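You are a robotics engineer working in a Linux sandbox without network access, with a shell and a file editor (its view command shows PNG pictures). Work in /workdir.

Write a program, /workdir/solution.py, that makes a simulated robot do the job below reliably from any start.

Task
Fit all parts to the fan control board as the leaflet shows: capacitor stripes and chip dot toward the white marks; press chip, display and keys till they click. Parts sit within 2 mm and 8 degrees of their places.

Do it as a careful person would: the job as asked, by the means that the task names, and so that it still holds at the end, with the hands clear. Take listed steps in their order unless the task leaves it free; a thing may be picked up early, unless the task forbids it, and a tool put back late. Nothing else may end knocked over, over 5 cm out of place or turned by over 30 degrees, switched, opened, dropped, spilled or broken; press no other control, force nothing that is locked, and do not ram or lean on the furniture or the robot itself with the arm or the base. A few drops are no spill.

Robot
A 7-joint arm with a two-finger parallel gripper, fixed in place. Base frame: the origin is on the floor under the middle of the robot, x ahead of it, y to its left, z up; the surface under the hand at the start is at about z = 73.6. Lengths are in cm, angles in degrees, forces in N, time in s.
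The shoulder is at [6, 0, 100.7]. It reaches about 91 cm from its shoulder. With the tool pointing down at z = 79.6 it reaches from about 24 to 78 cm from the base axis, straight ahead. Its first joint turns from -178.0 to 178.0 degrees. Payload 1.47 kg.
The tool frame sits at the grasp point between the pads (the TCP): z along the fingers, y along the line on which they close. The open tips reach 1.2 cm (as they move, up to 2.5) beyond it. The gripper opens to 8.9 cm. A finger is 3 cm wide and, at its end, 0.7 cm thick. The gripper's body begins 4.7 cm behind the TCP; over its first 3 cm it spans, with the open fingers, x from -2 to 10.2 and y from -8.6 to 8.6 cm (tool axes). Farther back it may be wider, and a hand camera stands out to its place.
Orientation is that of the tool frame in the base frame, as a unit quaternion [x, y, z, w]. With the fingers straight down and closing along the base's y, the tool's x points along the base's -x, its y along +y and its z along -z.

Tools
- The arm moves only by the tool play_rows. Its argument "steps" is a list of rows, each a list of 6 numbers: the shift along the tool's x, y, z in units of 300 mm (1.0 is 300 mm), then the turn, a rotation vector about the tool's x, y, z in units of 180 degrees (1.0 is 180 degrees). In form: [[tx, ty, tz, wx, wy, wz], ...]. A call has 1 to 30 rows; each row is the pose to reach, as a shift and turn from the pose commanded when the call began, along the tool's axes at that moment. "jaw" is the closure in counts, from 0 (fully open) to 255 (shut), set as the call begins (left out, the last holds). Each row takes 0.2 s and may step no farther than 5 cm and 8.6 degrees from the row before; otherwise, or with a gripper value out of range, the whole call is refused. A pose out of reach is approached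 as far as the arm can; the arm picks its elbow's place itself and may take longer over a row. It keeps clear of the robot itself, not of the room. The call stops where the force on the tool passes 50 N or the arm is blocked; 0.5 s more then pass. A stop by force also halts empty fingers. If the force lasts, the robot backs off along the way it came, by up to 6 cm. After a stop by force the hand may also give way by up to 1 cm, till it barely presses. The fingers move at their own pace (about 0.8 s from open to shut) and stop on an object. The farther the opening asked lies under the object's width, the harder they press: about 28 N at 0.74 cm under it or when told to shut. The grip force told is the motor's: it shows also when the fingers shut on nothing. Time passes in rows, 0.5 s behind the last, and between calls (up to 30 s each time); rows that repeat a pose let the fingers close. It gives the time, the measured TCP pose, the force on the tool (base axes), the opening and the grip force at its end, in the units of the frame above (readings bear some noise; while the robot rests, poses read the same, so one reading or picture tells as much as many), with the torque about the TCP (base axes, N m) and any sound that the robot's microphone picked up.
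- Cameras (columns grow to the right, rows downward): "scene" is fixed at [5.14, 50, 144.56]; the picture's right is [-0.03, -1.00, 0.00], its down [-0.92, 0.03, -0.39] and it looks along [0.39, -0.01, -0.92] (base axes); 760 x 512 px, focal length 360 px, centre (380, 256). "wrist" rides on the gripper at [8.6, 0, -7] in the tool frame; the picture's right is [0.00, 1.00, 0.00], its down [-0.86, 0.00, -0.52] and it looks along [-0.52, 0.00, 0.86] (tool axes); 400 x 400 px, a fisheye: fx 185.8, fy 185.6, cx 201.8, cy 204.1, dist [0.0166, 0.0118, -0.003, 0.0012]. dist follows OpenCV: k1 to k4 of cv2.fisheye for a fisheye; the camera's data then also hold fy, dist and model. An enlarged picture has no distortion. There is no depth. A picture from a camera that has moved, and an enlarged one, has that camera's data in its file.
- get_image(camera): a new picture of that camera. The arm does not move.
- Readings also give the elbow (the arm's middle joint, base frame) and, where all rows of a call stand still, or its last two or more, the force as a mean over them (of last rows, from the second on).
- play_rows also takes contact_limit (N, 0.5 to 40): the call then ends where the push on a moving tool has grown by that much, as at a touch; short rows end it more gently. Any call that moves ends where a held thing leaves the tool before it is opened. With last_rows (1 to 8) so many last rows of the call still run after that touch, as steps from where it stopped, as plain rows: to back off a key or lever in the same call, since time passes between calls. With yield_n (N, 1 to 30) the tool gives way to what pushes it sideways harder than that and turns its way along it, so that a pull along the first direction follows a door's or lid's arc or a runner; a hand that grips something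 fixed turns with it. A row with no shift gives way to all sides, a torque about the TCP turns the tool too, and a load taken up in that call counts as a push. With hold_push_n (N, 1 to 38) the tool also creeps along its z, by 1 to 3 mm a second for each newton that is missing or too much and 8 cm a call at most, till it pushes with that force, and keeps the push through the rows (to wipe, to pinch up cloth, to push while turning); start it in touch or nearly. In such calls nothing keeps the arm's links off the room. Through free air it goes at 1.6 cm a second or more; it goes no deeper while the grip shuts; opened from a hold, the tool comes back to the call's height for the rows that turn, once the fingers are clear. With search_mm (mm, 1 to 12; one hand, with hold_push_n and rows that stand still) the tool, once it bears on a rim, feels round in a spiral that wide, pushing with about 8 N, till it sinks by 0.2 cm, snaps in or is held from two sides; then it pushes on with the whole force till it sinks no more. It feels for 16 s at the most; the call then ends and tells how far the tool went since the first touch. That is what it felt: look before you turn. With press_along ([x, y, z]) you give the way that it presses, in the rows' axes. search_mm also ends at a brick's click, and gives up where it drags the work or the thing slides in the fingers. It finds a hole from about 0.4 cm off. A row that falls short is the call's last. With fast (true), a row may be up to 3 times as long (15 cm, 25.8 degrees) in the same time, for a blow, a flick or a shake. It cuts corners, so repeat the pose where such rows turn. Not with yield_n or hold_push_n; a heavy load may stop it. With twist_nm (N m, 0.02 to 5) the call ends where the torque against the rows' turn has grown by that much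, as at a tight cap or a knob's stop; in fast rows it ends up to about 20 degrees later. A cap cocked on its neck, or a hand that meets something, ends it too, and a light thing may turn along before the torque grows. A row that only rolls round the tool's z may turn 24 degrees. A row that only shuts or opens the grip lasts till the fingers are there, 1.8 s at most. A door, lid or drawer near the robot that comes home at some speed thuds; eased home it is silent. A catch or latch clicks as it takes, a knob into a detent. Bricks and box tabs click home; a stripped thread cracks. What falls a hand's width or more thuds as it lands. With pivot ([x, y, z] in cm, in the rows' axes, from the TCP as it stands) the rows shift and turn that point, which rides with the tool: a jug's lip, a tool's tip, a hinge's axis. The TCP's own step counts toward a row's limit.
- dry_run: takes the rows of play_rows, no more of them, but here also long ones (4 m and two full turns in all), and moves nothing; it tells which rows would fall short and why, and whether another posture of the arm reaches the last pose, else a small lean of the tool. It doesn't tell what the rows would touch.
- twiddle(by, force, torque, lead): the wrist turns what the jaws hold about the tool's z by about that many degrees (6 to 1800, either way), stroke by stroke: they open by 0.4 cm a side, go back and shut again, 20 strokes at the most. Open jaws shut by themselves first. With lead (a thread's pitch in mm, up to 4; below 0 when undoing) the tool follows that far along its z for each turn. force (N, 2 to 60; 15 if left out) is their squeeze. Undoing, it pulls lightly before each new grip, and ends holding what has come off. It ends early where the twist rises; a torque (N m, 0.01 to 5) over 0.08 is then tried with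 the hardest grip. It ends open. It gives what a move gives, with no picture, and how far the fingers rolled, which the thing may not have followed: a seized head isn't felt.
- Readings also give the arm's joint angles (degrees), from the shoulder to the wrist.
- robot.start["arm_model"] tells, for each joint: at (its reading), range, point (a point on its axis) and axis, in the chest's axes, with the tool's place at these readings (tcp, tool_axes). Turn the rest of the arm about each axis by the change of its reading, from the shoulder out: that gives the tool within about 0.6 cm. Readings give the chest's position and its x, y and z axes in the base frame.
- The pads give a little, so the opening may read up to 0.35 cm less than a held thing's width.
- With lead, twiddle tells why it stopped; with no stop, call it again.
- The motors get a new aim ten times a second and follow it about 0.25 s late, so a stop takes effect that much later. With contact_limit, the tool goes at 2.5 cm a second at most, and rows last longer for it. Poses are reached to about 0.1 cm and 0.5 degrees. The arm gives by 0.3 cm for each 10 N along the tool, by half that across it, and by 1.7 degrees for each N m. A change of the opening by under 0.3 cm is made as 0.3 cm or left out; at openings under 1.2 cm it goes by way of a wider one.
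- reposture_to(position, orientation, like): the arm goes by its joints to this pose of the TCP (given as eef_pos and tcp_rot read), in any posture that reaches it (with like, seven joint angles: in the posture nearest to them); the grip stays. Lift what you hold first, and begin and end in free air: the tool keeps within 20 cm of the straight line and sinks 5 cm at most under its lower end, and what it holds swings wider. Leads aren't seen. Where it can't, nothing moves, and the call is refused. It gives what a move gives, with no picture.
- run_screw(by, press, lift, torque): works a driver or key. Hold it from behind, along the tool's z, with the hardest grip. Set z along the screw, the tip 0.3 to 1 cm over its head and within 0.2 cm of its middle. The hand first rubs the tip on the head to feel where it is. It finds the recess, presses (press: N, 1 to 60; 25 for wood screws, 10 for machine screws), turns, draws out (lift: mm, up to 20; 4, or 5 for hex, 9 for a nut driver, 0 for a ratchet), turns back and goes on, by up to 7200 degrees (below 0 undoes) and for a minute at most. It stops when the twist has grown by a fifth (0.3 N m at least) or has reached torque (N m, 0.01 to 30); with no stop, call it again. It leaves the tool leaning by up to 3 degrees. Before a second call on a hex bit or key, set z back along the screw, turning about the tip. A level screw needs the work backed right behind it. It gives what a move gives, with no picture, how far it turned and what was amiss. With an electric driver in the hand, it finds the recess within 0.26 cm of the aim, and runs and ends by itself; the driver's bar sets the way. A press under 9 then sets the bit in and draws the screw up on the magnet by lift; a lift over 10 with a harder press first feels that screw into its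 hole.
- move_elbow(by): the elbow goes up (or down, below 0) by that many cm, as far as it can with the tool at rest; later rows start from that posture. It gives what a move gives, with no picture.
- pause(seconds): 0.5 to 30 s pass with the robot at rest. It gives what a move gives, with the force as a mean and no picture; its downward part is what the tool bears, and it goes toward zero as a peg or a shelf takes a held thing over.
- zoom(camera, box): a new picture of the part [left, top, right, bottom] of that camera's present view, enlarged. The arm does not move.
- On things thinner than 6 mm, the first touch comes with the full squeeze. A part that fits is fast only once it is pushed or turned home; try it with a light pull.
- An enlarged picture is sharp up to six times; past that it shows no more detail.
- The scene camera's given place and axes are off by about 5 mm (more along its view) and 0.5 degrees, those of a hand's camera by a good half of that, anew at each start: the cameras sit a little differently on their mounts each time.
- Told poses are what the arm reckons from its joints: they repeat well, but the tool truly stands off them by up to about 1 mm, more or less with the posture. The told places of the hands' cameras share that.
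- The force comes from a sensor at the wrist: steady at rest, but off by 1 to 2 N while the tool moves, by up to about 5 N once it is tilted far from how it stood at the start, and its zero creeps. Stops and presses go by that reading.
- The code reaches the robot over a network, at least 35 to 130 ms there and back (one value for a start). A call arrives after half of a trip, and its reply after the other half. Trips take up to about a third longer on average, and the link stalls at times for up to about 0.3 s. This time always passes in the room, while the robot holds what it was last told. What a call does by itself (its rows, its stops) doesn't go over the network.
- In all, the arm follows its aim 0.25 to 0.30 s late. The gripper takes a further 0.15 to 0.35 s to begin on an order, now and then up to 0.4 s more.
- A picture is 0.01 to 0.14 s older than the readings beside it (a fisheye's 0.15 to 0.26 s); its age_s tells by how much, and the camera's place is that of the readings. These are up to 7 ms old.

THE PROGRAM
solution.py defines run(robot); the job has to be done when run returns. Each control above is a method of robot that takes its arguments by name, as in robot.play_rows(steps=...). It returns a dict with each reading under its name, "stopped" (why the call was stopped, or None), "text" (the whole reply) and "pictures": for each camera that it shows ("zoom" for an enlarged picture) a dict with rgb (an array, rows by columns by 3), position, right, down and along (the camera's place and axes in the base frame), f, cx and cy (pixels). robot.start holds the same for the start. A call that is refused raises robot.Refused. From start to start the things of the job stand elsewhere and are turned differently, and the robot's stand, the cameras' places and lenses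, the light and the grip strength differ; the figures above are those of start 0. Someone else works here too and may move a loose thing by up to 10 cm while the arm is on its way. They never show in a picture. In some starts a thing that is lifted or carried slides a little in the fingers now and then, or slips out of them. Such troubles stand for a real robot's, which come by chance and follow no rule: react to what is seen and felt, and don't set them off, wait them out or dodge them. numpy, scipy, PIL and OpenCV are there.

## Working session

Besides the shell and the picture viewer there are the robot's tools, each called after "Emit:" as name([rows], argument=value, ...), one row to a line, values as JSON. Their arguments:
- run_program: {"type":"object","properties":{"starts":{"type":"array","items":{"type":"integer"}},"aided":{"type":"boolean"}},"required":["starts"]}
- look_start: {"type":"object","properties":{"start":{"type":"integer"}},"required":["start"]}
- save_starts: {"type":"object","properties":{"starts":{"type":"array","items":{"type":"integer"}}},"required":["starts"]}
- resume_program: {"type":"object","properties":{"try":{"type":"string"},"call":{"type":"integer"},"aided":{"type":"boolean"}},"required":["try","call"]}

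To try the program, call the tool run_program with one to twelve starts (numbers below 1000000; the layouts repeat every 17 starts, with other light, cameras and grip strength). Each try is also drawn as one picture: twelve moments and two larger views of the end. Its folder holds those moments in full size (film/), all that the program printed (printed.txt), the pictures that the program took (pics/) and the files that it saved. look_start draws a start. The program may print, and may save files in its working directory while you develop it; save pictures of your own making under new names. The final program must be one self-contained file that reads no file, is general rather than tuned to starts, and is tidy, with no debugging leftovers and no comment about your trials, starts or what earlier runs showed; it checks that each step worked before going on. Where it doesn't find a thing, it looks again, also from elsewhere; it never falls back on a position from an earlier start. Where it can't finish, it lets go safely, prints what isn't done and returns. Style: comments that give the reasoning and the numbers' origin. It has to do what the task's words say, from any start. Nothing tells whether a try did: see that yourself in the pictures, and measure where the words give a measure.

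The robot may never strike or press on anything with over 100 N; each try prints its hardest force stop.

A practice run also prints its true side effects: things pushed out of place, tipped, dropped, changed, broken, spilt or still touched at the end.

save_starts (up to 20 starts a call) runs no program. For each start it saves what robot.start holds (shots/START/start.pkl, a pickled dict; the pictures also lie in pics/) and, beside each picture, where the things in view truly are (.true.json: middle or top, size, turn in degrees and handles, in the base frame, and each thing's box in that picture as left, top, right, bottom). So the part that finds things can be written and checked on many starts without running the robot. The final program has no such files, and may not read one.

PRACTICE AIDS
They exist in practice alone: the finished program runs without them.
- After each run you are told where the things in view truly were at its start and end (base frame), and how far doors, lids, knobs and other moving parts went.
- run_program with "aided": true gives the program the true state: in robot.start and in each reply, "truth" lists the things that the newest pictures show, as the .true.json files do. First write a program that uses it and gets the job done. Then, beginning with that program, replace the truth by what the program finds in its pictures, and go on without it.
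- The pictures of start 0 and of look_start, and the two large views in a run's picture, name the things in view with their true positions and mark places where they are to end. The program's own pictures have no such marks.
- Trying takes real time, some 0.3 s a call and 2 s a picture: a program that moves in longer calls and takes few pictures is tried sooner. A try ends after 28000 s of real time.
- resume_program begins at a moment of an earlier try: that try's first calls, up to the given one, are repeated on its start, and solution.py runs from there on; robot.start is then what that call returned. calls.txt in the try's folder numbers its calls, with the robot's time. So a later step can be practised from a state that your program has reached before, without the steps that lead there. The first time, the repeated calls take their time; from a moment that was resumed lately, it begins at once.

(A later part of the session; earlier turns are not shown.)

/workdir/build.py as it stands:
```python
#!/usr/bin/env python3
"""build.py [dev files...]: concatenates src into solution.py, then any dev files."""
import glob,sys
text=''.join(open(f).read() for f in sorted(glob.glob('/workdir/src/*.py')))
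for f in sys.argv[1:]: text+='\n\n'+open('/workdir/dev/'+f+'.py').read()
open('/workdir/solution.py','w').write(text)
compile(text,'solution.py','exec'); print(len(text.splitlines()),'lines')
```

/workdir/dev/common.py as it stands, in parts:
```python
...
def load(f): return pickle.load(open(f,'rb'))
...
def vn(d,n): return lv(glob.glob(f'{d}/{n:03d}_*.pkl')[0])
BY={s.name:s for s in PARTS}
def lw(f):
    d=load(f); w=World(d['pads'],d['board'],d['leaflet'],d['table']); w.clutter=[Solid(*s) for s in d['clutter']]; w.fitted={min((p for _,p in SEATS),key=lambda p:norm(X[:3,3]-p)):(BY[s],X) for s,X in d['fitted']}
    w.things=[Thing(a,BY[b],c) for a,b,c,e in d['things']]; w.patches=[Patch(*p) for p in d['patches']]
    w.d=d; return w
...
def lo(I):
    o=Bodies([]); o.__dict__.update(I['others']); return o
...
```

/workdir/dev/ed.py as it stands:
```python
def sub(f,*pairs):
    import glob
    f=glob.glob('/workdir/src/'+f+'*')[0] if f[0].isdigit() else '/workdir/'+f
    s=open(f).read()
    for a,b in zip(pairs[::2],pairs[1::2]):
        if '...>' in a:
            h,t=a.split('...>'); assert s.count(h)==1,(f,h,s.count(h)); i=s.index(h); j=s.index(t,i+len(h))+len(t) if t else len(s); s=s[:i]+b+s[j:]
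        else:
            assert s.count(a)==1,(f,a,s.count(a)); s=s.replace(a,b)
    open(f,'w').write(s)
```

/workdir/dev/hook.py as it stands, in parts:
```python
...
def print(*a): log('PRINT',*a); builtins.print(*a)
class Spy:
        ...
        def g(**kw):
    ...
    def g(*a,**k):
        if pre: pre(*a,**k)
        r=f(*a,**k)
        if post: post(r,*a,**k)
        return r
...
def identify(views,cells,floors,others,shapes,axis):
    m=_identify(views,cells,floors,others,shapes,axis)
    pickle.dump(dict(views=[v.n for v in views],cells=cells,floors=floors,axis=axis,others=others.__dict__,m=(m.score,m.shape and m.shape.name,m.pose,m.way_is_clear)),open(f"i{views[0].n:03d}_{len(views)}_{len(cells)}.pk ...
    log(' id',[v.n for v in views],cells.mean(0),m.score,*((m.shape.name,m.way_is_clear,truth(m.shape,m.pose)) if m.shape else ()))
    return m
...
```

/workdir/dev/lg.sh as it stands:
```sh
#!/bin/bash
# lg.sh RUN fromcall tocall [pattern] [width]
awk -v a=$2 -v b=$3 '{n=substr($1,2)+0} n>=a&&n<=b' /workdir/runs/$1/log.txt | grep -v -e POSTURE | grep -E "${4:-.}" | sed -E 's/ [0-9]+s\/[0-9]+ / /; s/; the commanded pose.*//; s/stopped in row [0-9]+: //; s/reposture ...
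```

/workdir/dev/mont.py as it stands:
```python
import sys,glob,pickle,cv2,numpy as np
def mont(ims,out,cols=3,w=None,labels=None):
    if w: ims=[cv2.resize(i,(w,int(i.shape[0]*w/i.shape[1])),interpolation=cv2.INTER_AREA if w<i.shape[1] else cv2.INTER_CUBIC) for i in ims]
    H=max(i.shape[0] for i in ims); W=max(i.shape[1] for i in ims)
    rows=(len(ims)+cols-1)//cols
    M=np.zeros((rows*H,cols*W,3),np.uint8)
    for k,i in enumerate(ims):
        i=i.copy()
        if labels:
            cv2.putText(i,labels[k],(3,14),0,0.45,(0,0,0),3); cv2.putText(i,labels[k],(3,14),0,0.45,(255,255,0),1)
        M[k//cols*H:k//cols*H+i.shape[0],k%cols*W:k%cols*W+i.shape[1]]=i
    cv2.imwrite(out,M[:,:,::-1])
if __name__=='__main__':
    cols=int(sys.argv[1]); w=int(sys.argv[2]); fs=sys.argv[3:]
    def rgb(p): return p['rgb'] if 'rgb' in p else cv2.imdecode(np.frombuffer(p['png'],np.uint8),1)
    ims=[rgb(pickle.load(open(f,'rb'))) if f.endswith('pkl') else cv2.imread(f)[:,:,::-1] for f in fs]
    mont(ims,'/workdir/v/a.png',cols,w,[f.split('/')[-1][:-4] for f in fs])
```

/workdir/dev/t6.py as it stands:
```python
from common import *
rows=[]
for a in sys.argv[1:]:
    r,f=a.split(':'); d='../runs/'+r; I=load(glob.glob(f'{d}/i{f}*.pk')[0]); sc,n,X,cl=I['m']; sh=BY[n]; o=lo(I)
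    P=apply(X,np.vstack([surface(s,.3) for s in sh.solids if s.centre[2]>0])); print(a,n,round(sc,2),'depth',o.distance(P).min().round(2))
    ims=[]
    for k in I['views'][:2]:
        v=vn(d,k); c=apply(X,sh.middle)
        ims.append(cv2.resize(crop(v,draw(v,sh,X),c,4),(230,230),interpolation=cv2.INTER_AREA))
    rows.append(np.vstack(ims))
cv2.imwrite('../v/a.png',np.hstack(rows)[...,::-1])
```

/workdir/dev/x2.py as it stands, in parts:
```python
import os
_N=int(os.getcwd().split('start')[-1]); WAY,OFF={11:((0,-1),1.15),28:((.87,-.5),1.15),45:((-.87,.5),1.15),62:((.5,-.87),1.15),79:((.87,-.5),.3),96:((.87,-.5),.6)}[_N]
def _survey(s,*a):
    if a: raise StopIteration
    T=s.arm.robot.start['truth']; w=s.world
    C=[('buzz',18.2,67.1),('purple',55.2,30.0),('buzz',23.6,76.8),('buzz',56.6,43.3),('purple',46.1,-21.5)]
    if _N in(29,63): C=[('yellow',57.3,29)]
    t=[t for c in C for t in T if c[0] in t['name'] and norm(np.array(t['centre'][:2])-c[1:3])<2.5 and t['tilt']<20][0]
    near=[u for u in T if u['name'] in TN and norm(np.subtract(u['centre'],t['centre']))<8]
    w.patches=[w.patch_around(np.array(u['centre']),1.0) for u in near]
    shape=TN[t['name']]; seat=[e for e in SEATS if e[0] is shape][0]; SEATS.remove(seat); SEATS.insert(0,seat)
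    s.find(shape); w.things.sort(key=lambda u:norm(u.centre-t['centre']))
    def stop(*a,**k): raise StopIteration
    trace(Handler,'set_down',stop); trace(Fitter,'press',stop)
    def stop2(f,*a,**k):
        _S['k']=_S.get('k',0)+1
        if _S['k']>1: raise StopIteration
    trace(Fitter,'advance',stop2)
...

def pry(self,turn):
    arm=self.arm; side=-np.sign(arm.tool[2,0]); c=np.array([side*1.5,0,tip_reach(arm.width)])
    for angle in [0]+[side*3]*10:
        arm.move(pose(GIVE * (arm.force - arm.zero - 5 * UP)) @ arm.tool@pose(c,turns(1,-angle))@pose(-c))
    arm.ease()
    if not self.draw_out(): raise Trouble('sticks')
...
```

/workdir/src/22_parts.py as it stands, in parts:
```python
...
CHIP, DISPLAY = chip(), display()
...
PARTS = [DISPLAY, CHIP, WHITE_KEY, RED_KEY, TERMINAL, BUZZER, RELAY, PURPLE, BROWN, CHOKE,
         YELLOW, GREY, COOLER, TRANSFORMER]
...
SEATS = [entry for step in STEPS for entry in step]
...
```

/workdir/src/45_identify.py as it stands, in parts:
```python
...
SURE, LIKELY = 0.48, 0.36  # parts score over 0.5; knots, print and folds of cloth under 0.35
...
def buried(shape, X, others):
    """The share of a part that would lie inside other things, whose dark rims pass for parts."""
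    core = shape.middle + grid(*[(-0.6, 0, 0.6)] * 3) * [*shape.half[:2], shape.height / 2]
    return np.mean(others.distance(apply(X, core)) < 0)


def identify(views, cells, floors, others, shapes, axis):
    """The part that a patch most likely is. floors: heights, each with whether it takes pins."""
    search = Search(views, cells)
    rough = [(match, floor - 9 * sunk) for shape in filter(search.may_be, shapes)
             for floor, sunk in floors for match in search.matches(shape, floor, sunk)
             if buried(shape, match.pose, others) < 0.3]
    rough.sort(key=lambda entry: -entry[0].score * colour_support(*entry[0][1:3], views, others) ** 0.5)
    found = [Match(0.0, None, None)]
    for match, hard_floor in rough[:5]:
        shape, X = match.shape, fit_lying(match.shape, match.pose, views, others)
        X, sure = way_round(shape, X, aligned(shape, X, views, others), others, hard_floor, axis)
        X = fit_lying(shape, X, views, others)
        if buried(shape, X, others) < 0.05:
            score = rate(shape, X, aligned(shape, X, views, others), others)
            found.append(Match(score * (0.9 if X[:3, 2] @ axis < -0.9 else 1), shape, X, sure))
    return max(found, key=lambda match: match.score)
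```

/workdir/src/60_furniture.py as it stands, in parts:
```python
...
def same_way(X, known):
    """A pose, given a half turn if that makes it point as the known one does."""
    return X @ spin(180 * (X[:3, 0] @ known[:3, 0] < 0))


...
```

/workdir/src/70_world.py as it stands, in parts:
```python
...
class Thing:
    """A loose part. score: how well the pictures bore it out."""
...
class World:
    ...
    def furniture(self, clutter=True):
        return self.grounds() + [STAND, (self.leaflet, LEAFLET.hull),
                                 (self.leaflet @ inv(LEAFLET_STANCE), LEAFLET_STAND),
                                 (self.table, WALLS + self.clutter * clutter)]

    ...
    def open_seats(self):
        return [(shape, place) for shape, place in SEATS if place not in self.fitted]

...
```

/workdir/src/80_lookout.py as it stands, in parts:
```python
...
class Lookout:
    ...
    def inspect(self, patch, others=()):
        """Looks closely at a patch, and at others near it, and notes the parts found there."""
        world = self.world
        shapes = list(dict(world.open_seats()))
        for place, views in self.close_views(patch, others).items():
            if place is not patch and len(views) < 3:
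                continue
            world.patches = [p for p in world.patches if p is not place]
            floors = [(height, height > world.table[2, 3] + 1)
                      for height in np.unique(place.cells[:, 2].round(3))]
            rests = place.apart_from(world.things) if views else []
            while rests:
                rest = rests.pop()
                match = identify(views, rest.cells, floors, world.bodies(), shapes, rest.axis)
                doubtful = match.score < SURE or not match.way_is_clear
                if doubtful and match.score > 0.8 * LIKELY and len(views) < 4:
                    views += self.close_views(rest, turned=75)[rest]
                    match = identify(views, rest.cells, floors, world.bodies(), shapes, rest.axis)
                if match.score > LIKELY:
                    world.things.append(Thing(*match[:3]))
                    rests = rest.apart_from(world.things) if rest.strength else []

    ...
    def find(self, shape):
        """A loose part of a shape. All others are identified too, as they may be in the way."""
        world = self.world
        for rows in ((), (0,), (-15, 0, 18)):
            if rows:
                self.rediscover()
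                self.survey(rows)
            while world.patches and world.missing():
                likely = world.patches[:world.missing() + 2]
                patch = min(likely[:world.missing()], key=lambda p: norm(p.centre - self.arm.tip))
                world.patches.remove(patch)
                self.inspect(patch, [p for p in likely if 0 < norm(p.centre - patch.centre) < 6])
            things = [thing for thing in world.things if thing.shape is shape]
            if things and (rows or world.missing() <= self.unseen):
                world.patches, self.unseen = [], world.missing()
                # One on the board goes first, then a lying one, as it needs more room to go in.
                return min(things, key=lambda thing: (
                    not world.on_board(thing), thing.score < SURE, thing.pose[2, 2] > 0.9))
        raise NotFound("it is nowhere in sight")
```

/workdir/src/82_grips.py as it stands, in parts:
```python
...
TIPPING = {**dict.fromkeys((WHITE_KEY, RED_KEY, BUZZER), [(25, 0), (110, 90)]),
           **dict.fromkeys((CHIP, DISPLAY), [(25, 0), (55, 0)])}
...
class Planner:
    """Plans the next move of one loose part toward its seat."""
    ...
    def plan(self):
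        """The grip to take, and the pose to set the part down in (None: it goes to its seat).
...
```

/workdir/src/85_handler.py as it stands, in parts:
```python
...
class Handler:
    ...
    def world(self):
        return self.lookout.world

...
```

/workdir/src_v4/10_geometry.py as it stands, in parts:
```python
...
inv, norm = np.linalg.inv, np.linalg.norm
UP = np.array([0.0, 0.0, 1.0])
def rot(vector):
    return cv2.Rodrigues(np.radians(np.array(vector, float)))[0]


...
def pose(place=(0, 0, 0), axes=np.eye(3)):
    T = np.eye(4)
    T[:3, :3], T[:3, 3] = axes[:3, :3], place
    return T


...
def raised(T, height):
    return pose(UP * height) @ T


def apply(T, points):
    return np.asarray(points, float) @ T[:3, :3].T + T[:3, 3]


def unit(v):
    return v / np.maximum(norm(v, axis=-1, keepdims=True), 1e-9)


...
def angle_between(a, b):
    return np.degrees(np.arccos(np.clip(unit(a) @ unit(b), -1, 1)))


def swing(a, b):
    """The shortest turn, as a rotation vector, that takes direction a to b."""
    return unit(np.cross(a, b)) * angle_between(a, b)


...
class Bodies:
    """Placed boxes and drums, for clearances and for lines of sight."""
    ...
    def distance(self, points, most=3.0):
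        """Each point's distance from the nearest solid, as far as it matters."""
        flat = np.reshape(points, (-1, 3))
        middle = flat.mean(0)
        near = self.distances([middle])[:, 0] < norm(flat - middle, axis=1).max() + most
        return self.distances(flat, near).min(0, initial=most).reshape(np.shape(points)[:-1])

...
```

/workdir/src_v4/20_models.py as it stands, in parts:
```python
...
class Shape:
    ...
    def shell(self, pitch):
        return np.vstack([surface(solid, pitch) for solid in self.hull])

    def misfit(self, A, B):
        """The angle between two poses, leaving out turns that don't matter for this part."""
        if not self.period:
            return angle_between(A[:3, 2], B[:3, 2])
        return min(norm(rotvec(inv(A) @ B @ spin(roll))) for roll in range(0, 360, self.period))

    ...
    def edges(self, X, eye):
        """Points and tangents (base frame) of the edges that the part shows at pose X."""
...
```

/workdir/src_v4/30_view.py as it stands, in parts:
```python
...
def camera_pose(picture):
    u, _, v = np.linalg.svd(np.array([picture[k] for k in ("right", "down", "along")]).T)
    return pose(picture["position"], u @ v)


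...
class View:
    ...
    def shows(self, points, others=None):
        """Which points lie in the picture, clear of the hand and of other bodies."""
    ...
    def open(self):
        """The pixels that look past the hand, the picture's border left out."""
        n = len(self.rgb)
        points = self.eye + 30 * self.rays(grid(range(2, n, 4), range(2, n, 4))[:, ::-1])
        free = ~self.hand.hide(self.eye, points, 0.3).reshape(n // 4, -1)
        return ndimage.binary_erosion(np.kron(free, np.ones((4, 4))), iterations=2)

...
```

```bash
cd /workdir/dev && python3 - <<'E'
import re
s=open('x2.py').read()
s=s.replace(s.split('\n')[1],"_N=int(os.getcwd().split('start')[-1])")
s=s[:s.index('\ndef pry(self')]
s=s.replace("    if a: raise StopIteration\n","    if a: raise StopIteration\n")
open('x2.py','w').write(s)
E
cat > p7.py <<'E'
from common import *
RUNS=['029_start34','020_start1','020_start2','029_start37','021_start4','029_start39','029_start40','029_start41','029_start42','019_start9','029_start44','029_start45','029_start46','029_start47','021_start14','029_start49','029_start50']
def settle(shape,Y,w):
    low=apply(Y,shape.shell(0.25))[:,2].min()-w.table[2,3]; X=raised(Y,-low)
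    if shape in TIPPING:
        z=Y[:3,2]; to=UP*np.sign(z[2]) if abs(z[2])>(.3 if shape in(CHIP,DISPLAY) else .7) else unit(z*[1,1,0]); R=rot(swing(z,to))@Y[:3,:3]; c=apply(Y,shape.middle); X=pose(c-R@shape.middle,R)
        X=raised(X,w.table[2,3]-apply(X,shape.shell(0.25))[:,2].min())
    return X,low
def job(r):
    w=lw(sorted(glob.glob(f'../runs/{r}/p0*.pk'))[0]); n,X=w.d['thing']; w.things.append(Thing(1,BY[n],X))
    F=Bodies(w.furniture(False)); w.things=[t for t in w.things if buried(t.shape,t.pose,F)<.05]
    out=[]; t00=time.time()
    for shape,seat in SEATS:
        ts=[t for t in w.things if t.shape is shape]
        if not ts: out.append(shape.name[:6]+' missing'); w.fitted[seat]=(shape,pose(seat)); continue
        t=min(ts,key=lambda t:(t.score<SURE,t.pose[2,2]>.9)); w.things.remove(t); tried=[]; s=f'{shape.name[:6]} t{angle_between(t.pose[:3,2],UP):.0f}'; show=False
        if shape is DISPLAY: t.pose=same_way(t.pose,w.table)
        for k in range(5):
            try: g,Y=Planner(w,t,seat,tried).plan(); tried.append(pose())
            except Trouble: s+=' FAIL'; show=True; break
            show|=g.cost>5 or k>1
            if Y is None: s+=f' seat c{g.cost:.1f}'; break
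            t.pose,low=settle(shape,Y,w)
            s+=f' >t{angle_between(Y[:3,2],UP):.0f}{"d"*int(low>.3)} c{g.cost:.1f}'
        else: s+=' LOOP'; show=True
        if show: out.append(s)
        w.fitted[seat]=(shape,pose(seat))
    return f'{r} {time.time()-t00:.0f}s: '+' | '.join(out)
if __name__=='__main__':
    for s in Pool(2).imap(job,[RUNS[k] for k in eval(sys.argv[1])]): print(s,flush=True)
E
(python3 p7.py "range(17)" > p7.txt 2>&1 &) ; cd .. ; python3 build.py hook x2; tail -25 dev/x2.py; sleep 120; cat dev/p7.txt
```

```text
2873 lines
def _survey(s,*a):
    if a: raise StopIteration
    T=s.arm.robot.start['truth']; w=s.world
    C=[('buzz',18.2,67.1),('purple',55.2,30.0),('buzz',23.6,76.8),('buzz',56.6,43.3),('purple',46.1,-21.5)]
    if _N in(29,63): C=[('yellow',57.3,29)]
    t=[t for c in C for t in T if c[0] in t['name'] and norm(np.array(t['centre'][:2])-c[1:3])<2.5 and t['tilt']<20][0]
    near=[u for u in T if u['name'] in TN and norm(np.subtract(u['centre'],t['centre']))<8]
    w.patches=[w.patch_around(np.array(u['centre']),1.0) for u in near]
    shape=TN[t['name']]; seat=[e for e in SEATS if e[0] is shape][0]; SEATS.remove(seat); SEATS.insert(0,seat)
    s.find(shape); w.things.sort(key=lambda u:norm(u.centre-t['centre']))
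    def stop(*a,**k): raise StopIteration
    trace(Handler,'set_down',stop); trace(Fitter,'press',stop)
    def stop2(f,*a,**k):
        _S['k']=_S.get('k',0)+1
        if _S['k']>1: raise StopIteration
    trace(Fitter,'advance',stop2)
Lookout.survey=_survey
def _m(r,a,*x,**k):
    f=sys._getframe(2)
    if f.f_code.co_name=='pry':
        h=f.f_locals['self']; _S['j']=_S.get('j',0)+1; X=h.load_pose
        if _S['j']%2==1:
            h.eyes.look(apply(X,h.shape.middle),3)
            log('   pry',(a.force-a.zero).round(),(100*_S['moment']+np.cross(a.tool[:3,3]-X[:3,3],a.force-a.zero)).round(),a.grip_force,a.width,truth(h.shape,X))
trace(Arm,'move',None,_m)
029_start34 11s: white  missing | brown  t90 >t90d c1.6 >t90d c1.2 seat c3.8 | choke t90 >t90 c1.5 >t90 c1.5 seat c4.3
multiprocessing.pool.RemoteTraceback: 
"""
Traceback (most recent call last):
  File "/workdir/dev/p7.py", line 10, in job
    w=lw(sorted(glob.glob(f'../runs/{r}/p0*.pk'))[0]); n,X=w.d['thing']; w.things.append(Thing(1,BY[n],X))
                                                           ~~~^^^^^^^^^
KeyError: 'thing'
"""

The above exception was the direct cause of the following exception:

Traceback (most recent call last):
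  File "/workdir/dev/p7.py", line 30, in <module>
    for s in Pool(2).imap(job,[RUNS[k] for k in eval(sys.argv[1])]): print(s,flush=True)
             ~~~~~~~~~~~~^^^^^^^^^^^^^^^^^^^^^^^^^^^^^^^^^^^^^^^^^^
KeyError: 'thing'
```

```bash
cd /workdir/dev && python3 - <<'E'
from ed import sub
sub('dev/p7.py',"; n,X=w.d['thing']; w.things.append(Thing(1,BY[n],X))\n","\n    if 'thing' in w.d: n,X=w.d['thing']; w.things.append(Thing(1,BY[n],X))\n",
"F=Bodies(w.furniture(False)); w.things","F=Bodies(w.furniture(False)); out=[f'buried {t.shape.name} {t.score:.2f}' for t in w.things if buried(t.shape,t.pose,F)>=.05]; w.things","    out=[]; t00","    t00")
E
timeout 550 python3 p7.py "range(17)" 2>&1 | tee p7.txt
```

```text
029_start34 11s: buried white key 0.56 | white  missing | brown  t90 >t90d c1.6 >t90d c1.2 seat c3.8 | choke t90 >t90 c1.5 >t90 c1.5 seat c4.3
020_start1 11s: choke t90 >t90d c1.6 >t90d c1.4 seat c5.1 | yellow t90 >t90 c0.8 >t180 c2.9 >t90 c1.7 seat c2.5
020_start2 10s: brown  t90 >t180 c3.3 >t90 c3.0 seat c3.7
029_start37 14s: buried chip 0.44 | buried chip 0.64 | buried chip 0.62 | buried chip 0.62 | choke t90 >t90 c3.9 >t180 c3.7 >t90 c3.6 seat c4.3 | yellow t90 >t90 c1.1 >t180 c2.8 >t90 c1.7 seat c2.5 | cooler t90 >t180 c1.8 >t90 c1.7 seat c2.5
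021_start4 10s: choke t90 >t90 c2.5 >t90 c1.0 seat c4.2 | yellow t180 >t90d c5.8 seat c2.5
029_start39 13s: buzzer t0 >t25 c1.2 >t25 c1.1 >t25 c1.1 >t25 c1.1 >t25 c1.1 LOOP | brown  t90 >t180 c3.2 >t90 c3.0 seat c3.7 | choke t90 seat c5.2 | yellow t90 >t90 c1.0 >t90 c1.3 seat c3.3
029_start40 11s: buried chip 0.60 | buried chip 0.66 | buried chip 0.73 | brown  t90 >t90d c1.2 >t90d c1.2 seat c3.7
029_start41 9s: choke t90 >t90 c1.4 >t90 c1.0 seat c5.2 | grey c t90 >t180 c2.3 >t90 c1.6 seat c2.4
029_start42 12s: brown  t90 >t180 c3.5 >t90 c3.0 seat c3.7 | yellow t90 >t90 c1.0 >t180 c2.6 >t90 c1.7 seat c2.5 | cooler t90 >t180 c1.8 >t90 c1.7 seat c2.5
019_start9 8s: brown  t93 >t90d c1.2 >t90d c1.3 seat c3.7
029_start44 10s: choke t90 >t90d c2.0 seat c5.1 | yellow t90 >t90 c1.2 >t180 c2.8 >t90 c1.7 seat c2.4
029_start45 15s: buried display 0.38 | buried grey capacitor 0.59 | buzzer t0 >t25 c1.6 >t25 c1.1 >t25 c1.1 >t25 c1.1 >t25 c1.1 LOOP | brown  t90 >t180d c3.0 >t90 c2.9 seat c3.7 | choke t90 >t90d c2.2 >t90d c1.4 >t90d c1.4 seat c5.1 | yellow t90 >t90 c1.0 >t180 c2.7 >t90 c1.7 seat c2.5 | grey c missing | cooler t90 >t180 c2.0 >t90 c1.7 seat c2.5
029_start46 13s: buzzer t0 >t25 c1.3 >t25 c1.1 >t25 c1.1 >t25 c1.1 >t25 c1.1 LOOP
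029_start47 15s: buried chip 0.40 | buried display 0.45 | buried chip 0.38 | buried display 0.41 | buried display 0.41 | brown  t90 >t180 c2.7 >t90 c2.9 seat c3.7 | choke t90 >t90d c1.4 >t90d c1.4 >t90d c1.4 seat c4.3 | yellow t90 >t90 c0.7 >t90 c0.6 >t180 c3.9 >t90 c1.7 seat c2.4
021_start14 10s: brown  t90 >t180 c3.0 >t90 c2.9 seat c3.7
029_start49 20s: buried chip 0.72 | buzzer t31 >t31 c2.0 >t25 c1.2 >t25 c1.5 >t25 c1.5 >t25 c1.5 LOOP | brown  t90 >t180 c3.2 >t90 c3.0 seat c3.7 | choke t90 >t180 c4.0 >t90 c3.7 seat c4.3 | yellow t90 >t180 c3.3 >t90 c1.8 seat c2.5 | grey c t90 >t90 c0.8 >t90 c0.7 seat c3.5 | cooler missing
029_start50 9s: brown  t90 >t180 c3.3 >t90 c2.9 seat c3.8
```

```bash
cd /workdir/dev && cat > z.py <<'E'
from common import *
for r in ['029_start34','029_start45']:
    w=lw(sorted(glob.glob(f'../runs/{r}/p0*.pk'))[0]); F=Bodies(w.furniture(False))
    for t in w.things:
        b=buried(t.shape,t.pose,F)
        if b>=.05:
            print(r,t.shape.name,t.score,b,t.centre,t.pose[2,:3],[round(buried(t.shape,t.pose,Bodies([f])),2) for f in w.furniture(False)],apply(inv(w.board),t.centre),[apply(inv(p),t.centre) for p in w.pads])
    print([ (t.shape.name[:5],round(t.score,2)) for t in w.things])
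E
python3 z.py; grep -E " id .*(white key|grey)" ../runs/029_start34/log.txt | head -8 | cut -c1-170;  grep -E " id .*(grey)" ../runs/029_start45/log.txt | head -4 | cut -c1-170
```

```text
029_start34 white key 0.562115561291463 0.3333333333333333 [48.735 21.549 75.867] [0. 0. 1.] [np.float64(0.0), np.float64(0.0), np.float64(0.0), np.float64(0.33), np.float64(0.0), np.float64(0.0), np.float64(0.0), np.float64(0.0)] [26.197 -4.317 -1.483] [array([52.488, -2.808,  1.721]), array([ 0.01 , -2.777,  1.717])]
[('purpl', np.float64(0.64)), ('white', np.float64(0.69)), ('purpl', np.float64(0.68)), ('white', np.float64(0.56)), ('red k', np.float64(0.7)), ('white', np.float64(0.59)), ('brown', np.float64(0.66)), ('brown', np.float64(0.53)), ('grey ', np.float64(0.61)), ('coole', np.float64(0.69)), ('yello', np.float64(0.75)), ('chip', np.float64(0.57)), ('relay', np.float64(0.73)), ('relay', np.float64(0.76)), ('relay', np.float64(0.76)), ('termi', np.float64(0.59)), ('trans', np.float64(0.5)), ('choke', np.float64(0.63)), ('buzze', np.float64(0.61))]
029_start45 display 0.37811337946059687 0.8518518518518519 [51.579 41.899 74.123] [ 0.976 -0.214 -0.051] [np.float64(0.11), np.float64(0.74), np.float64(0.0), np.float64(0.0), np.float64(0.0), np.float64(0.0), np.float64(0.0), np.float64(0.0)] [13.712  3.478 -2.447] [array([39.955,  3.43 ,  0.753]), array([-12.536,   3.405,   0.753])]
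029_start45 grey capacitor 0.5923893290421604 1.0 [45.318 36.441 75.078] [ 1. -0. -0.] [np.float64(0.0), np.float64(1.0), np.float64(0.0), np.float64(0.0), np.float64(0.0), np.float64(0.0), np.float64(0.0), np.float64(0.0)] [13.156 -4.809 -1.492] [array([39.395, -4.857,  1.708]), array([-13.078,  -4.883,   1.708])]
[('white', np.float64(0.65)), ('white', np.float64(0.73)), ('coole', np.float64(0.72)), ('white', np.float64(0.67)), ('purpl', np.float64(0.63)), ('brown', np.float64(0.7)), ('purpl', np.float64(0.69)), ('brown', np.float64(0.63)), ('displ', np.float64(0.38)), ('choke', np.float64(0.66)), ('red k', np.float64(0.73)), ('chip', np.float64(0.7)), ('relay', np.float64(0.83)), ('relay', np.float64(0.83)), ('relay', np.float64(0.76)), ('buzze', np.float64(0.59)), ('termi', np.float64(0.67)), ('trans', np.float64(0.59)), ('yello', np.float64(0.78)), ('grey ', np.float64(0.59))]
[106 91s/150 v58]  id [50, 53, 56] [53.47 22.15 75.55] 0.69 white key True T-
[117 115s/180 v63]  id [58, 60, 62] [48.89 21.51 75.55] 0.56 white key True T-
[138 146s/217 v71]  id [66, 68, 70] [46.47 25.89 75.55] 0.59 white key True T-
[176 205s/308 v83]  id [80, 81, 82] [35.47 54.24 74.15] 0.61 grey capacitor True T[ 0.06 -0.08 -0.04] tilt 90/90 yaw 179
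[511 653s/967 v171]  id [168, 169, 170] [35.53 34.71 77.14] 0.65 white key True T-
[539 701s/1031 v177]  id [174, 175, 176] [17.11 35.16 74.15] 0.52 white key True T-
[567 744s/1089 v183]  id [180, 181, 182] [17.16 35.1  74.15] 0.57 white key True T-
[1649 2344s/3872 v378]  id [375, 376, 377] [15.78 36.54 74.15] 0.67 grey capacitor True T[0.05 0.04 0.09] tilt 90/90 yaw 180
[135 140s/224 v68]  id [60, 62, 64, 65, 66, 67] [46.36 31.87 73.37] 0.32 grey capacitor True T[-1.06  1.01 -0.05] tilt 90/90 yaw -1
[322 388s/589 v142]  id [139, 140, 141] [47.8  36.67 73.37] 0.53 grey capacitor False T[-0.06 -0.12 -0.08] tilt 90/103 yaw -180
[394 504s/740 v166]  id [160, 161, 162, 163, 164, 165] [46.22 36.36 73.92] 0.59 grey capacitor False T[-1.49 -4.02 -1.08] tilt 90/90 yaw 157
[589 728s/1041 v243]  id [232, 235, 238] [43.33 32.99 73.37] 0.74 grey capacitor True T[-0.01 -0.04 -0.  ] tilt 90/90 yaw -180
```

```bash
cd /workdir/dev && cat > z.py <<'E'
from common import *
rows=[]
for f in sorted(glob.glob('../runs/029*/i*.pk')):
    I=load(f); sc,n,X,cl=I['m']
    if not n or sc<LIKELY: continue
    sh=BY[n]; o=lo(I); b=buried(sh,X,o)
    if b>0: rows.append((round(buried(sh,raised(X,.15),o),2),round(b,2),n[:7],round(sc,2),round(X[2,2],1),f[17:24]))
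rows.sort(); print(len(rows))
for r in rows[:22]: print(*r)
E
python3 z.py; python3 t6.py 029_start34:058 029_start34:168; ./lg.sh 029_start34 470 580 "." 130 | head -30
```

```text
95
0.0 0.15 display 0.51 -0.1 41/i083
0.0 0.33 grey ca 0.37 -0.0 42/i421
0.0 0.33 white k 0.56 1.0 34/i058
0.11 0.11 display 0.45 -0.1 47/i067
0.11 0.19 cooler 0.79 0.0 49/i170
0.11 0.22 cooler 0.61 0.0 49/i183
0.33 0.33 chip 0.62 -0.0 37/i099
0.33 0.33 chip 0.62 -0.0 37/i099
0.33 0.33 chip 0.64 -0.0 37/i099
0.33 0.33 cooler 0.39 -1.0 49/i707
0.33 0.33 cooler 0.43 -0.0 42/i421
0.33 0.33 cooler 0.64 1.0 49/i942
0.33 0.33 grey ca 0.45 -0.0 44/i154
0.33 0.33 grey ca 0.45 -0.0 44/i325
0.33 0.33 grey ca 0.45 -0.0 44/i537
0.33 0.48 chip 0.66 0.0 40/i066
0.33 0.67 chip 0.52 1.0 49/i154
0.33 0.67 grey ca 0.49 -0.0 44/i331
0.33 0.67 white k 0.38 -0.0 44/i325
0.56 0.56 grey ca 0.37 0.0 44/i334
0.56 0.78 grey ca 0.49 -0.0 44/i105
0.63 0.63 grey ca 0.54 -0.0 44/i402
029_start34:058 white key 0.56 depth -0.23
029_start34:168 white key 0.65 depth -0.05
471 v158] tap [.12 .01 .22] [-1.44 -.97 7.9]
473 v158] pushed [.42 .02 .16] [-1.22 .23 12.5]
475 v159] load [.02 .01 .01] [-. -. .] w 1.2 20.4 sup .54 T-
478 v159] tap [.09 .01 .19] [-.03 . 5.4]
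480 v159] pushed [.42 .26 .07] [.3 1. 11.2]
482 v160] load [.04 -. .04] [. -. -.] w 1.25 20.7 sup .59 T-
483 v160] eased [.24 .23 .13] [1.21 2.62 3.65]
488 v161] board True [.01 .01 .] .01
489 v162] seat [.02 .05 -.04] 3.36 .21 T-
489 v162] PRINT white key: it does not stand in its seat
493 v164] board True [-.03 .02 .] .04
511 v171] id [168, 169, 170] [35.5 34.7 77.1] .65 white key True T-
511 v171] plan r47 t90 -> t90 [16.9 35.6 74.7] c1.1 w1.1 lean0/0 tip[-.1 .3 .6] y[-. . 1.]
515 v172] confirm [-.02 . -.] rate .65 T-
523 v173] load [.03 -. .02] [. . -.] w 1.08 20.4 sup .69 T-
526 v174] load [.07 . -.06] [-. . .] w 1.08 20.4 sup .72 T-
539 v177] id [174, 175, 176] [17.1 35.1 74.1] .52 white key True T-
539 v177] plan r37 t94 -> t90 [16.9 35.6 74.7] c1.0 w1.1 lean4/0 tip[-.3 -. .6] y[-. . 1.]
543 v178] confirm [-.04 -.01 .] rate .56 T-
551 v179] load [.03 .01 .03] [-. -. .] w 1.12 21.5 sup .66 T-
554 v180] load [-.22 . .21] [-. . .] w 1.12 20.5 sup .69 T-
567 v183] id [180, 181, 182] [17.1 35.1 74.1] .57 white key True T-
567 v183] plan r37 t90 -> seat c5.3 w1.2 lean65/25 tip[.9 -. .3] y[-. -1. -.]
573 v184] confirm [.05 -.05 .] rate .6 T-
```

View /workdir/v/a.png

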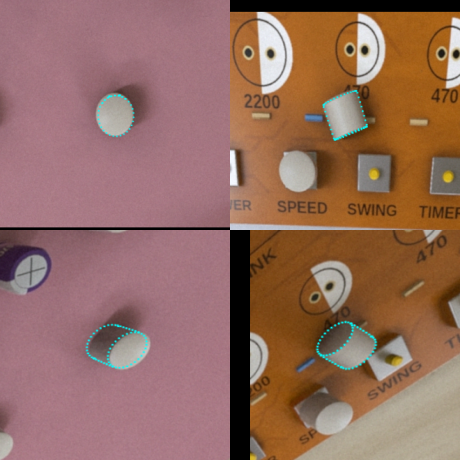

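```bash
cd /workdir/dev && python3 t6.py 029_start49:170 029_start49:183 029_start49:942 029_start49:154 029_start41:083 029_start44:154; grep -E " id \[(170|183|942|154)" ../runs/029_start49/log.txt | cut -c1-170
```

```text
029_start49:170 grey capacitor 0.57 depth -0.72
029_start49:183 cooler 0.61 depth -0.49
029_start49:942 cooler 0.64 depth -0.71
029_start49:154 chip 0.52 depth -0.27
029_start41:083 display 0.51 depth -0.58
029_start44:154 grey capacitor 0.45 depth -0.21
[368 460s/658 v157]  id [154, 155, 156] [50.49 30.6  74.41] 0.52 chip True T[-24.47  22.44  -1.65] tilt 0/0 yaw -92
[432 551s/784 v173]  id [170, 171, 172] [50.83 33.72 75.97] 0.79 cooler False T[ 30.7  -23.08  -0.24] tilt 90/89 yaw -147
[441 566s/807 v176]  id [170, 171, 172, 173, 174, 175] [50.83 33.72 75.97] 0.57 grey capacitor True T[29.37  1.88 -1.03] tilt 90/87 yaw 132
[471 608s/855 v186]  id [183, 184, 185] [51.37 33.37 75.12] 0.61 cooler True T[ 30.68 -23.12  -0.17] tilt 90/88 yaw -149
[3283 4606s/7457 v945]  id [942, 943, 944] [32.4  52.38 74.03] 0.74 cooler False T[ 46.33 -43.11  -0.75] tilt 90/89 yaw 142
[3294 4624s/7479 v948]  id [942, 943, 944, 945, 946, 947] [32.4  52.38 74.03] 0.64 cooler True T[ 46.03 -41.69  -0.51] tilt 90/9 yaw -57
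```

View /workdir/v/a.png

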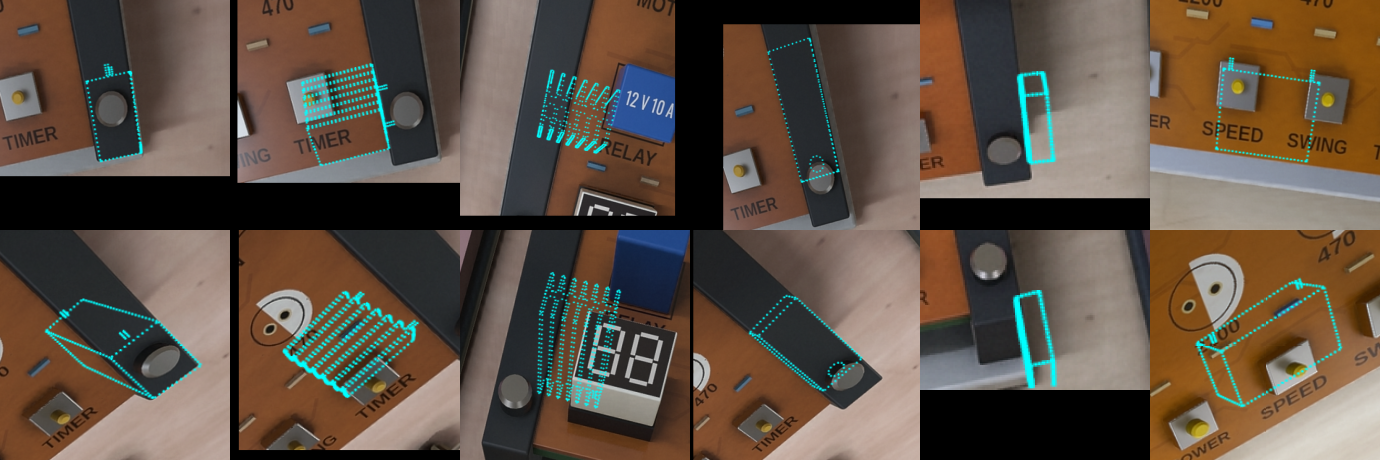

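```bash
cd /workdir && cat src/40_fit.py; sed -n 1,175p src/50_arm.py
```

```text
# ---------------------------------------------------------------------------
# Fitting shapes to pictures
# ---------------------------------------------------------------------------

def trace_edges(view, points, tangents, reach):
    """Look across each expected edge for a real one, mostly within reach (cm).

    Gives the normals in the picture, the offsets along them in pixels, and how
    clear each edge is (0 to 1).
    """
    pixels = view.project(points)
    normals = unit(view.project(points + 0.01 * tangents) - pixels) @ [[0, 1], [-1, 0]]
    sigma = max(reach * view.scale(points[0]), 1.0)
    steps = np.arange(-np.ceil(2.5 * sigma), np.ceil(2.5 * sigma) + 1)
    slope = view.slope_across(pixels[:, None] + steps[:, None] * normals[:, None], normals)
    clear = slope ** 2 / (slope ** 2 + (2.5 * view.grain) ** 2)
    peak = (slope[:, 1:-1] >= slope[:, :-2]) & (slope[:, 1:-1] > slope[:, 2:])
    best = (peak * (clear * np.exp(-0.5 * (steps / sigma) ** 2))[:, 1:-1]).argmax(1)
    rows = np.arange(len(points))
    a, b, c = (slope[rows, best + k] for k in range(3))
    offsets = steps[best + 1] + np.clip((c - a) / (2 * (2 * b - a - c) + 1e-6), -0.5, 0.5)
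    return normals, offsets, clear[rows, best + 1] * peak[rows, best], sigma


def seen_edges(shape, X, views, others):
    for view in views:
        points, tangents = shape.edges(X, view.eye)
        seen = view.shows(points, others)
        if seen.sum() > 2:
            yield view, points[seen], tangents[seen]


def edge_marks(shape, X, views, others=None):
    """For each edge point that should be visible: how well the pictures bear it out (0 to 1),
    and how much of its length shows. Five blanks go first, so that a few points prove little."""
    found = [np.zeros((2, 5))]
    for view, points, tangents in seen_edges(shape, X, views, others):
        _, offsets, clear, sigma = trace_edges(view, points, tangents, 0.27 * shape.pitch)
        found.append([clear * np.exp(-0.5 * (offsets / sigma) ** 2),
                      norm(np.cross(tangents, unit(points - view.eye)), axis=1)])
    return np.hstack(found)


def edge_support(shape, X, views, others=None):
    return edge_marks(shape, X, views, others)[0].mean()


def refine(shape, X, views, slack, axes=np.eye(3), others=None, reach=0.1):
    """Pull a pose onto the edges in the pictures.

    slack: how far the pose may plausibly be off, as three shifts and three turns
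    about the given axes.
    """
    slack, total = np.r_[slack[:3], np.radians(slack[3:])], np.zeros(6)
    for reach in np.geomspace(reach, 0.2 * shape.pitch, 7):
        middle = apply(X, shape.middle)
        rows = []
        for view, points, tangents in seen_edges(shape, X, views, others):
            normals, offsets, clear, sigma = trace_edges(view, points, tangents, reach)
            moved = view.project(points + 0.01 * np.eye(3)[:, None]) - view.project(points)
            push = (moved * normals).sum(2).T / 0.01
            lever = np.cross(points - middle, push)
            if shape.round:
                lever -= np.outer(lever @ X[:3, 2], X[:3, 2])  # edges tell little of its roll
            rows.append(np.c_[np.c_[push @ axes, lever @ axes, offsets] / sigma, clear])
        if not rows:
            break
        rows = np.vstack(rows)
        slopes, offsets, clear = rows[:, :6], rows[:, 6], rows[:, 7]
        step = np.zeros(6)
        for _ in range(4):
            weighted = slopes.T * clear / (1 + 2 * (offsets - slopes @ step) ** 2)
            step = np.linalg.solve(weighted @ slopes + np.diag(slack ** -2.0),
                                   weighted @ offsets - total / slack ** 2)
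        total += step
        X = pose(middle + axes @ step[:3], rot(np.degrees(axes @ step[3:]))) @ pose(-middle) @ X
    return X


# ---------------------------------------------------------------------------
# Moving
# ---------------------------------------------------------------------------

GIVE = np.array([0.015, 0.015, 0.04])  # cm for each newton: the arm's, and downward the pads' too


class Trouble(Exception):
    """A step did not work; whoever catches this looks again and tries anew."""


class NoWay(Trouble):
    """The arm cannot get to a pose."""


class NotFound(Trouble):
    """The whole table has been searched for a part."""


def leaning(azimuth, lean=0.0, twist=0.0):
    """Tool axes that point down and outward by the lean; untwisted, the camera is outermost."""
    return turns(2, azimuth) @ turns(1, -lean) @ turns(2, twist) @ turns(0, 180)


def azimuth_of(point):
    return heading(point - SHOULDER)


class Arm:
    """The robot's controls and its newest readings."""

    def __init__(self, robot):
        self.robot = robot
        self.load = np.zeros((0, 3))  # points over the held part, in the tool frame
        self.clicked = False
        self.note(robot.start)
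        self.zero = self.force  # the force read while nothing was touched
        self.given = 0 * UP     # how far a push has given way to the side

    def note(self, reply):
        """Keep a reply's readings; tells whether its call ran to the end."""
        self.tool = pose(reply["eef_pos"], Rotation.from_quat(reply["tcp_rot"]).as_matrix())
        self.joints, self.width = np.array(reply["joint angles"]), reply["width"]
        self.grip_force = reply["grip_force"]
        self.force = np.array(reply.get("mean force", reply["wrist_force"]))
        self.stopped = reply.get("stopped")
        self.clicked |= "snap" in str(reply.get("heard"))
        self.settled = False
        return not self.stopped

    def settle(self):
        """A picture lags the readings by 0.2 s, and the arm still creeps 0.1 cm after a move."""
        if not self.settled:
            self.note(self.robot.pause(seconds=0.7))
            self.settled = True

    @property
    def tip(self):
        return apply(self.tool, UP * tip_reach(self.width))

    def shift(self, way=0 * UP, turn=0 * UP, pace=2.5, rest=2, width=None, **options):
        """A straight move in base axes, at pace cm a row; rest rows let the arm settle."""
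        count = min(int(max(norm(way) / pace, norm(turn) / 5)) + 1, 30 - rest)
        shares = np.arange(1, count + 1) / count
        if "contact_limit" not in options:
            shares = np.sin(shares * np.pi / 2)
        if width is not None:
            options["jaw"] = int(np.clip(round(255 * (1 - width / FULL_WIDTH)), 0, 255))
        row = np.r_[way @ self.tool[:3, :3] / 30, turn @ self.tool[:3, :3] / 180]
        steps = np.outer(np.r_[shares, np.ones(rest)], row).tolist()
        return self.note(self.robot.play_rows(steps=steps, **options))

    def move(self, goal, **options):
        return self.shift(goal[:3, 3] - self.tool[:3, 3], rotvec(goal @ inv(self.tool)), **options)

    def set_width(self, width):
        self.shift(width=width, rest=1)

    def touch(self, way, force=3.0):
        """Creep along the way; tells whether something was met. A stop acts 0.25 s late, which
        at 0.5 cm/s adds 4 N."""
        return not self.shift(way, pace=0.1, contact_limit=force)

    @property
    def bearing(self):
        return (self.force - self.zero)[2]

    def push(self, force, done):
        """Bears down in steps, up to a force. Left alone the arm would also push sideways, with
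        some 40 % of that, which shifts the board; so it gives way to the side."""
        for _ in range(10):
            if self.bearing > force or done():
                break
            way = GIVE * [*(self.force - self.zero)[:2], -min(9, force + 3 - self.bearing)]
            self.given = self.given + way * [1, 1, 0]
            self.shift(way, pace=0.2)

    def ease(self, lift=0.0):
        """Takes the push off by the way it came, and rises."""
        self.shift(UP * (GIVE[2] * self.bearing + lift) - self.given)
        self.given = 0 * UP

    def gap(self, bodies, joints):
        tool = forward(joints)[0]
        load = bodies.distance(apply(tool, self.load)).min() if len(self.load) else np.inf
        return min(body_gap(bodies, tool, self.width, joints),
                   finger_gap(bodies, tool, self.width), load)

    def route(self, goal, bodies, refused):
        """Postures to pass through so that turning the joints evenly keeps clear of the bodies.

        refused: pairs of postures between which the robot found no way.
        """
        first, (last, strain) = self.joints, best_posture(goal, fine=True)
        if np.isinf(strain):
            raise NoWay("the arm does not reach there")
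        needed = min(2.0, 0.7 * self.gap(bodies, first) - 0.1, 0.7 * self.gap(bodies, last) - 0.1)
        stops = [first, last]
        for tool, joints in ((self.tool, first), (goal, last)):
            inward = -ring(azimuth_of(tool[:3, 3]))
            for way in (6 * UP, 12 * UP + 6 * inward):
                posture, strain = best_posture(pose(way) @ tool)
                stops += [posture] * bool(np.isfinite(strain))
            # Drawn in, 30 cm over the table, the hand is free to turn any way.
            stops += [np.array([joints[0], -20, 0, 120, 0, 80, q[6]]) for q in (first, last)]
        queue, reached = [(0.0, [0])], set()
        while queue:
            cost, path = heappop(queue)
            if path[-1] in reached:
                continue
            if len(path) > 1:
                a, b = stops[path[-2]], stops[path[-1]]
                between = np.linspace(a, b, int(np.abs(b - a).max() / 2.5) + 3)[1:]
                if (any(np.abs(leg - [a, b]).max() < 3 for leg in refused)
                        or any(self.gap(bodies, q) < needed for q in between)):
                    continue
            if path[-1] == 1:
                return [stops[k] for k in path[1:]]
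            reached.add(path[-1])
            for k, stop in enumerate(stops):
                heappush(queue, (cost + 100 + norm(stop - stops[path[-1]]), path + [k]))
        raise NoWay("no free way leads there")

    def turn_joints(self, joints):
        """Wide swings are halved. The robot goes straight by its joints only if the tool keeps
        near the straight line (20 cm, and 5 cm under it), and refuses to swing a load far."""
        goal = forward(joints)[0]
        ends = np.array([self.tool[:3, 3], goal[:3, 3]])
        way = np.array([forward(q)[0][:3, 3] for q in np.linspace(self.joints, joints, 9)])
        if (norm(way - np.linspace(*ends, 9), axis=1).max() < 17
                and way[:, 2].min() > ends[:, 2].min() - 4):
            try:
                if self.note(self.robot.reposture_to(
                        position=goal[:3, 3].tolist(), like=joints.tolist(),
                        orientation=Rotation.from_matrix(goal[:3, :3]).as_quat().tolist())):
                    return
                raise Trouble(f"stopped on the way ({self.stopped})")
            except self.robot.Refused:
                if np.abs(joints - self.joints).max() < 20:
                    raise
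        self.turn_joints((self.joints + joints) / 2)
        self.turn_joints(joints)

    def travel(self, goal, bodies):
        refused = []
        while len(refused) < 5:
            try:
                for joints in self.route(goal, bodies, refused):
                    self.turn_joints(joints)
                return
            except self.robot.Refused:
                refused.append(np.array([self.joints, joints]))
        raise NoWay("the robot finds no way there")
```

```bash
cd /workdir/dev && cat > z.py <<'E'
from common import *
def job(f):
    I=load(f); sc,n,X,cl=I['m']
    if not n or sc<LIKELY: return None
    sh=BY[n]; o=lo(I); d=os.path.dirname(f); sh_=[]
    for k in I['views']:
        p=load(glob.glob(f'{d}/{k:03d}_*.pkl')[0]); eye=(camera_pose(p)@p['error'])[:3,3]; v=vn(d,k)
        sh_.append(v.shows(sh.edges(X,v.eye)[0],o).mean())
    return (round(np.mean(sh_),2),round(buried(sh,raised(X,.15),o),2),n[:7],round(sc,2),round(X[2,2],1),f[17:24])
if __name__=='__main__':
    rows=sorted(r for r in Pool(2).map(job,sorted(glob.glob('../runs/029*/i*.pk'))) if r)
    print('unburied',[r for r in rows if r[1]<.05].__len__())
    for r in [r for r in rows if r[1]<.05][:8]: print(*r)
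    print('buried',[float(r[0]) for r in rows if .05<=r[1]<.4])
E
python3 z.py
```

```text
unburied 440
0.55 0.0 grey ca 0.53 -0.2 45/i139
0.56 0.0 display 0.51 -0.1 41/i083
0.71 0.0 white k 0.7 1.0 50/i051
0.72 0.0 grey ca 0.37 -0.0 42/i421
0.74 0.0 white k 0.56 1.0 34/i058
0.74 0.0 white k 0.75 1.0 44/i051
0.74 0.0 yellow  0.77 -0.0 42/i330
0.75 0.0 white k 0.69 1.0 34/i050
buried [0.02, 0.02, 0.09, 0.17, 0.27, 0.32, 0.39, 0.39, 0.43, 0.45, 0.46, 0.48, 0.51, 0.6, 0.74, 0.75]
```

```bash
cd /workdir/dev && python3 - <<'E'
from ed import sub
sub('45',"    return np.mean(others.distance(apply(X, core)) < 0)\n","    return np.mean(others.distance(apply(X, core) + 0.08 * UP) < 0)\n",
"        if buried(shape, X, others) < 0.05:\n","        shown = np.mean([view.shows(shape.edges(X, view.eye)[0], others).mean() for view in views])\n        if shown > 0.35 and buried(shape, X, others) < 0.05:\n")
sub('80',"            things = [thing for thing in world.things if thing.shape is shape]\n",
"            things = sorted((thing for thing in world.things if thing.shape is shape),\n                            key=lambda thing: -thing.score)[:world.needed()[shape]]\n",
"        shapes = list(dict(world.open_seats()))\n","        shapes = list(world.needed())\n")
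sub('70','    def missing(self):...>.values())\n','''    def needed(self):
        return Counter(shape for shape, _ in self.open_seats())

    def missing(self):
        """How many parts are neither fitted nor found for sure."""
        found = Counter(thing.shape for thing in self.things if thing.score > SURE)
        return sum((self.needed() - found).values())
''')
E
cat > z.py <<'E'
from common import *
def job(f):
    I=load(f); sc,n,X,cl=I['m']
    if n!='chip' or sc<LIKELY: return None
    o=lo(I); d=os.path.dirname(f)
    if buried(CHIP,X,o)>.05: return None
    m=identify([vn(d,k) for k in I['views']],I['cells'],I['floors'],o,PARTS,UP)
    return f[8:26],round(sc,2),round(X[2,2],2),round(m.score,2),m.shape and (m.shape.name,round(m.pose[2,2],2),round(CHIP.misfit(X,m.pose)),m.way_is_clear)
if __name__=='__main__':
    for r in Pool(2).imap(job,sorted(glob.glob('../runs/029*/i*.pk'))):
        if r: print(*r,flush=True)
E
timeout 570 python3 z.py | sed 's/np.float64//g; s/np.//g'
```

```text
029_start34/i089_3 0.57 1.0 0.57 ('chip', (1.0), 0, True_)
029_start37/i108_3 0.69 1.0 0.69 ('chip', (1.0), 0, True_)
029_start39/i100_3 0.66 1.0 0.66 ('chip', (1.0), 0, True_)
029_start40/i094_3 0.68 1.0 0.68 ('chip', (1.0), 0, True_)
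029_start41/i097_3 0.7 1.0 0.7 ('chip', (1.0), 0, True_)
029_start42/i089_3 0.7 1.0 0.7 ('chip', (1.0), 0, True_)
029_start44/i090_3 0.66 1.0 0.66 ('chip', (1.0), 0, True_)
029_start45/i096_3 0.7 1.0 0.7 ('chip', (1.0), 0, True_)
029_start45/i225_3 0.36 1.0 0.36 ('chip', (1.0), 0, True_)
029_start45/i225_6 0.4 -1.0 0.4 ('chip', (-1.0), 0, False_)
029_start45/i270_3 0.71 1.0 0.71 ('chip', (1.0), 0, True_)
029_start46/i089_3 0.68 1.0 0.68 ('chip', (1.0), 0, True_)
029_start47/i105_3 0.68 1.0 0.68 ('chip', (1.0), 0, True_)
029_start49/i095_3 0.72 1.0 0.72 ('chip', (1.0), 0, True_)
029_start49/i189_3 0.69 1.0 0.69 ('chip', (1.0), 0, True_)
029_start50/i093_3 0.61 1.0 0.61 ('chip', (1.0), 0, True_)
029_start50/i142_3 0.6 1.0 0.6 ('chip', (1.0), 0, True_)
029_start50/i190_3 0.62 1.0 0.62 ('chip', (1.0), 0, True_)
```

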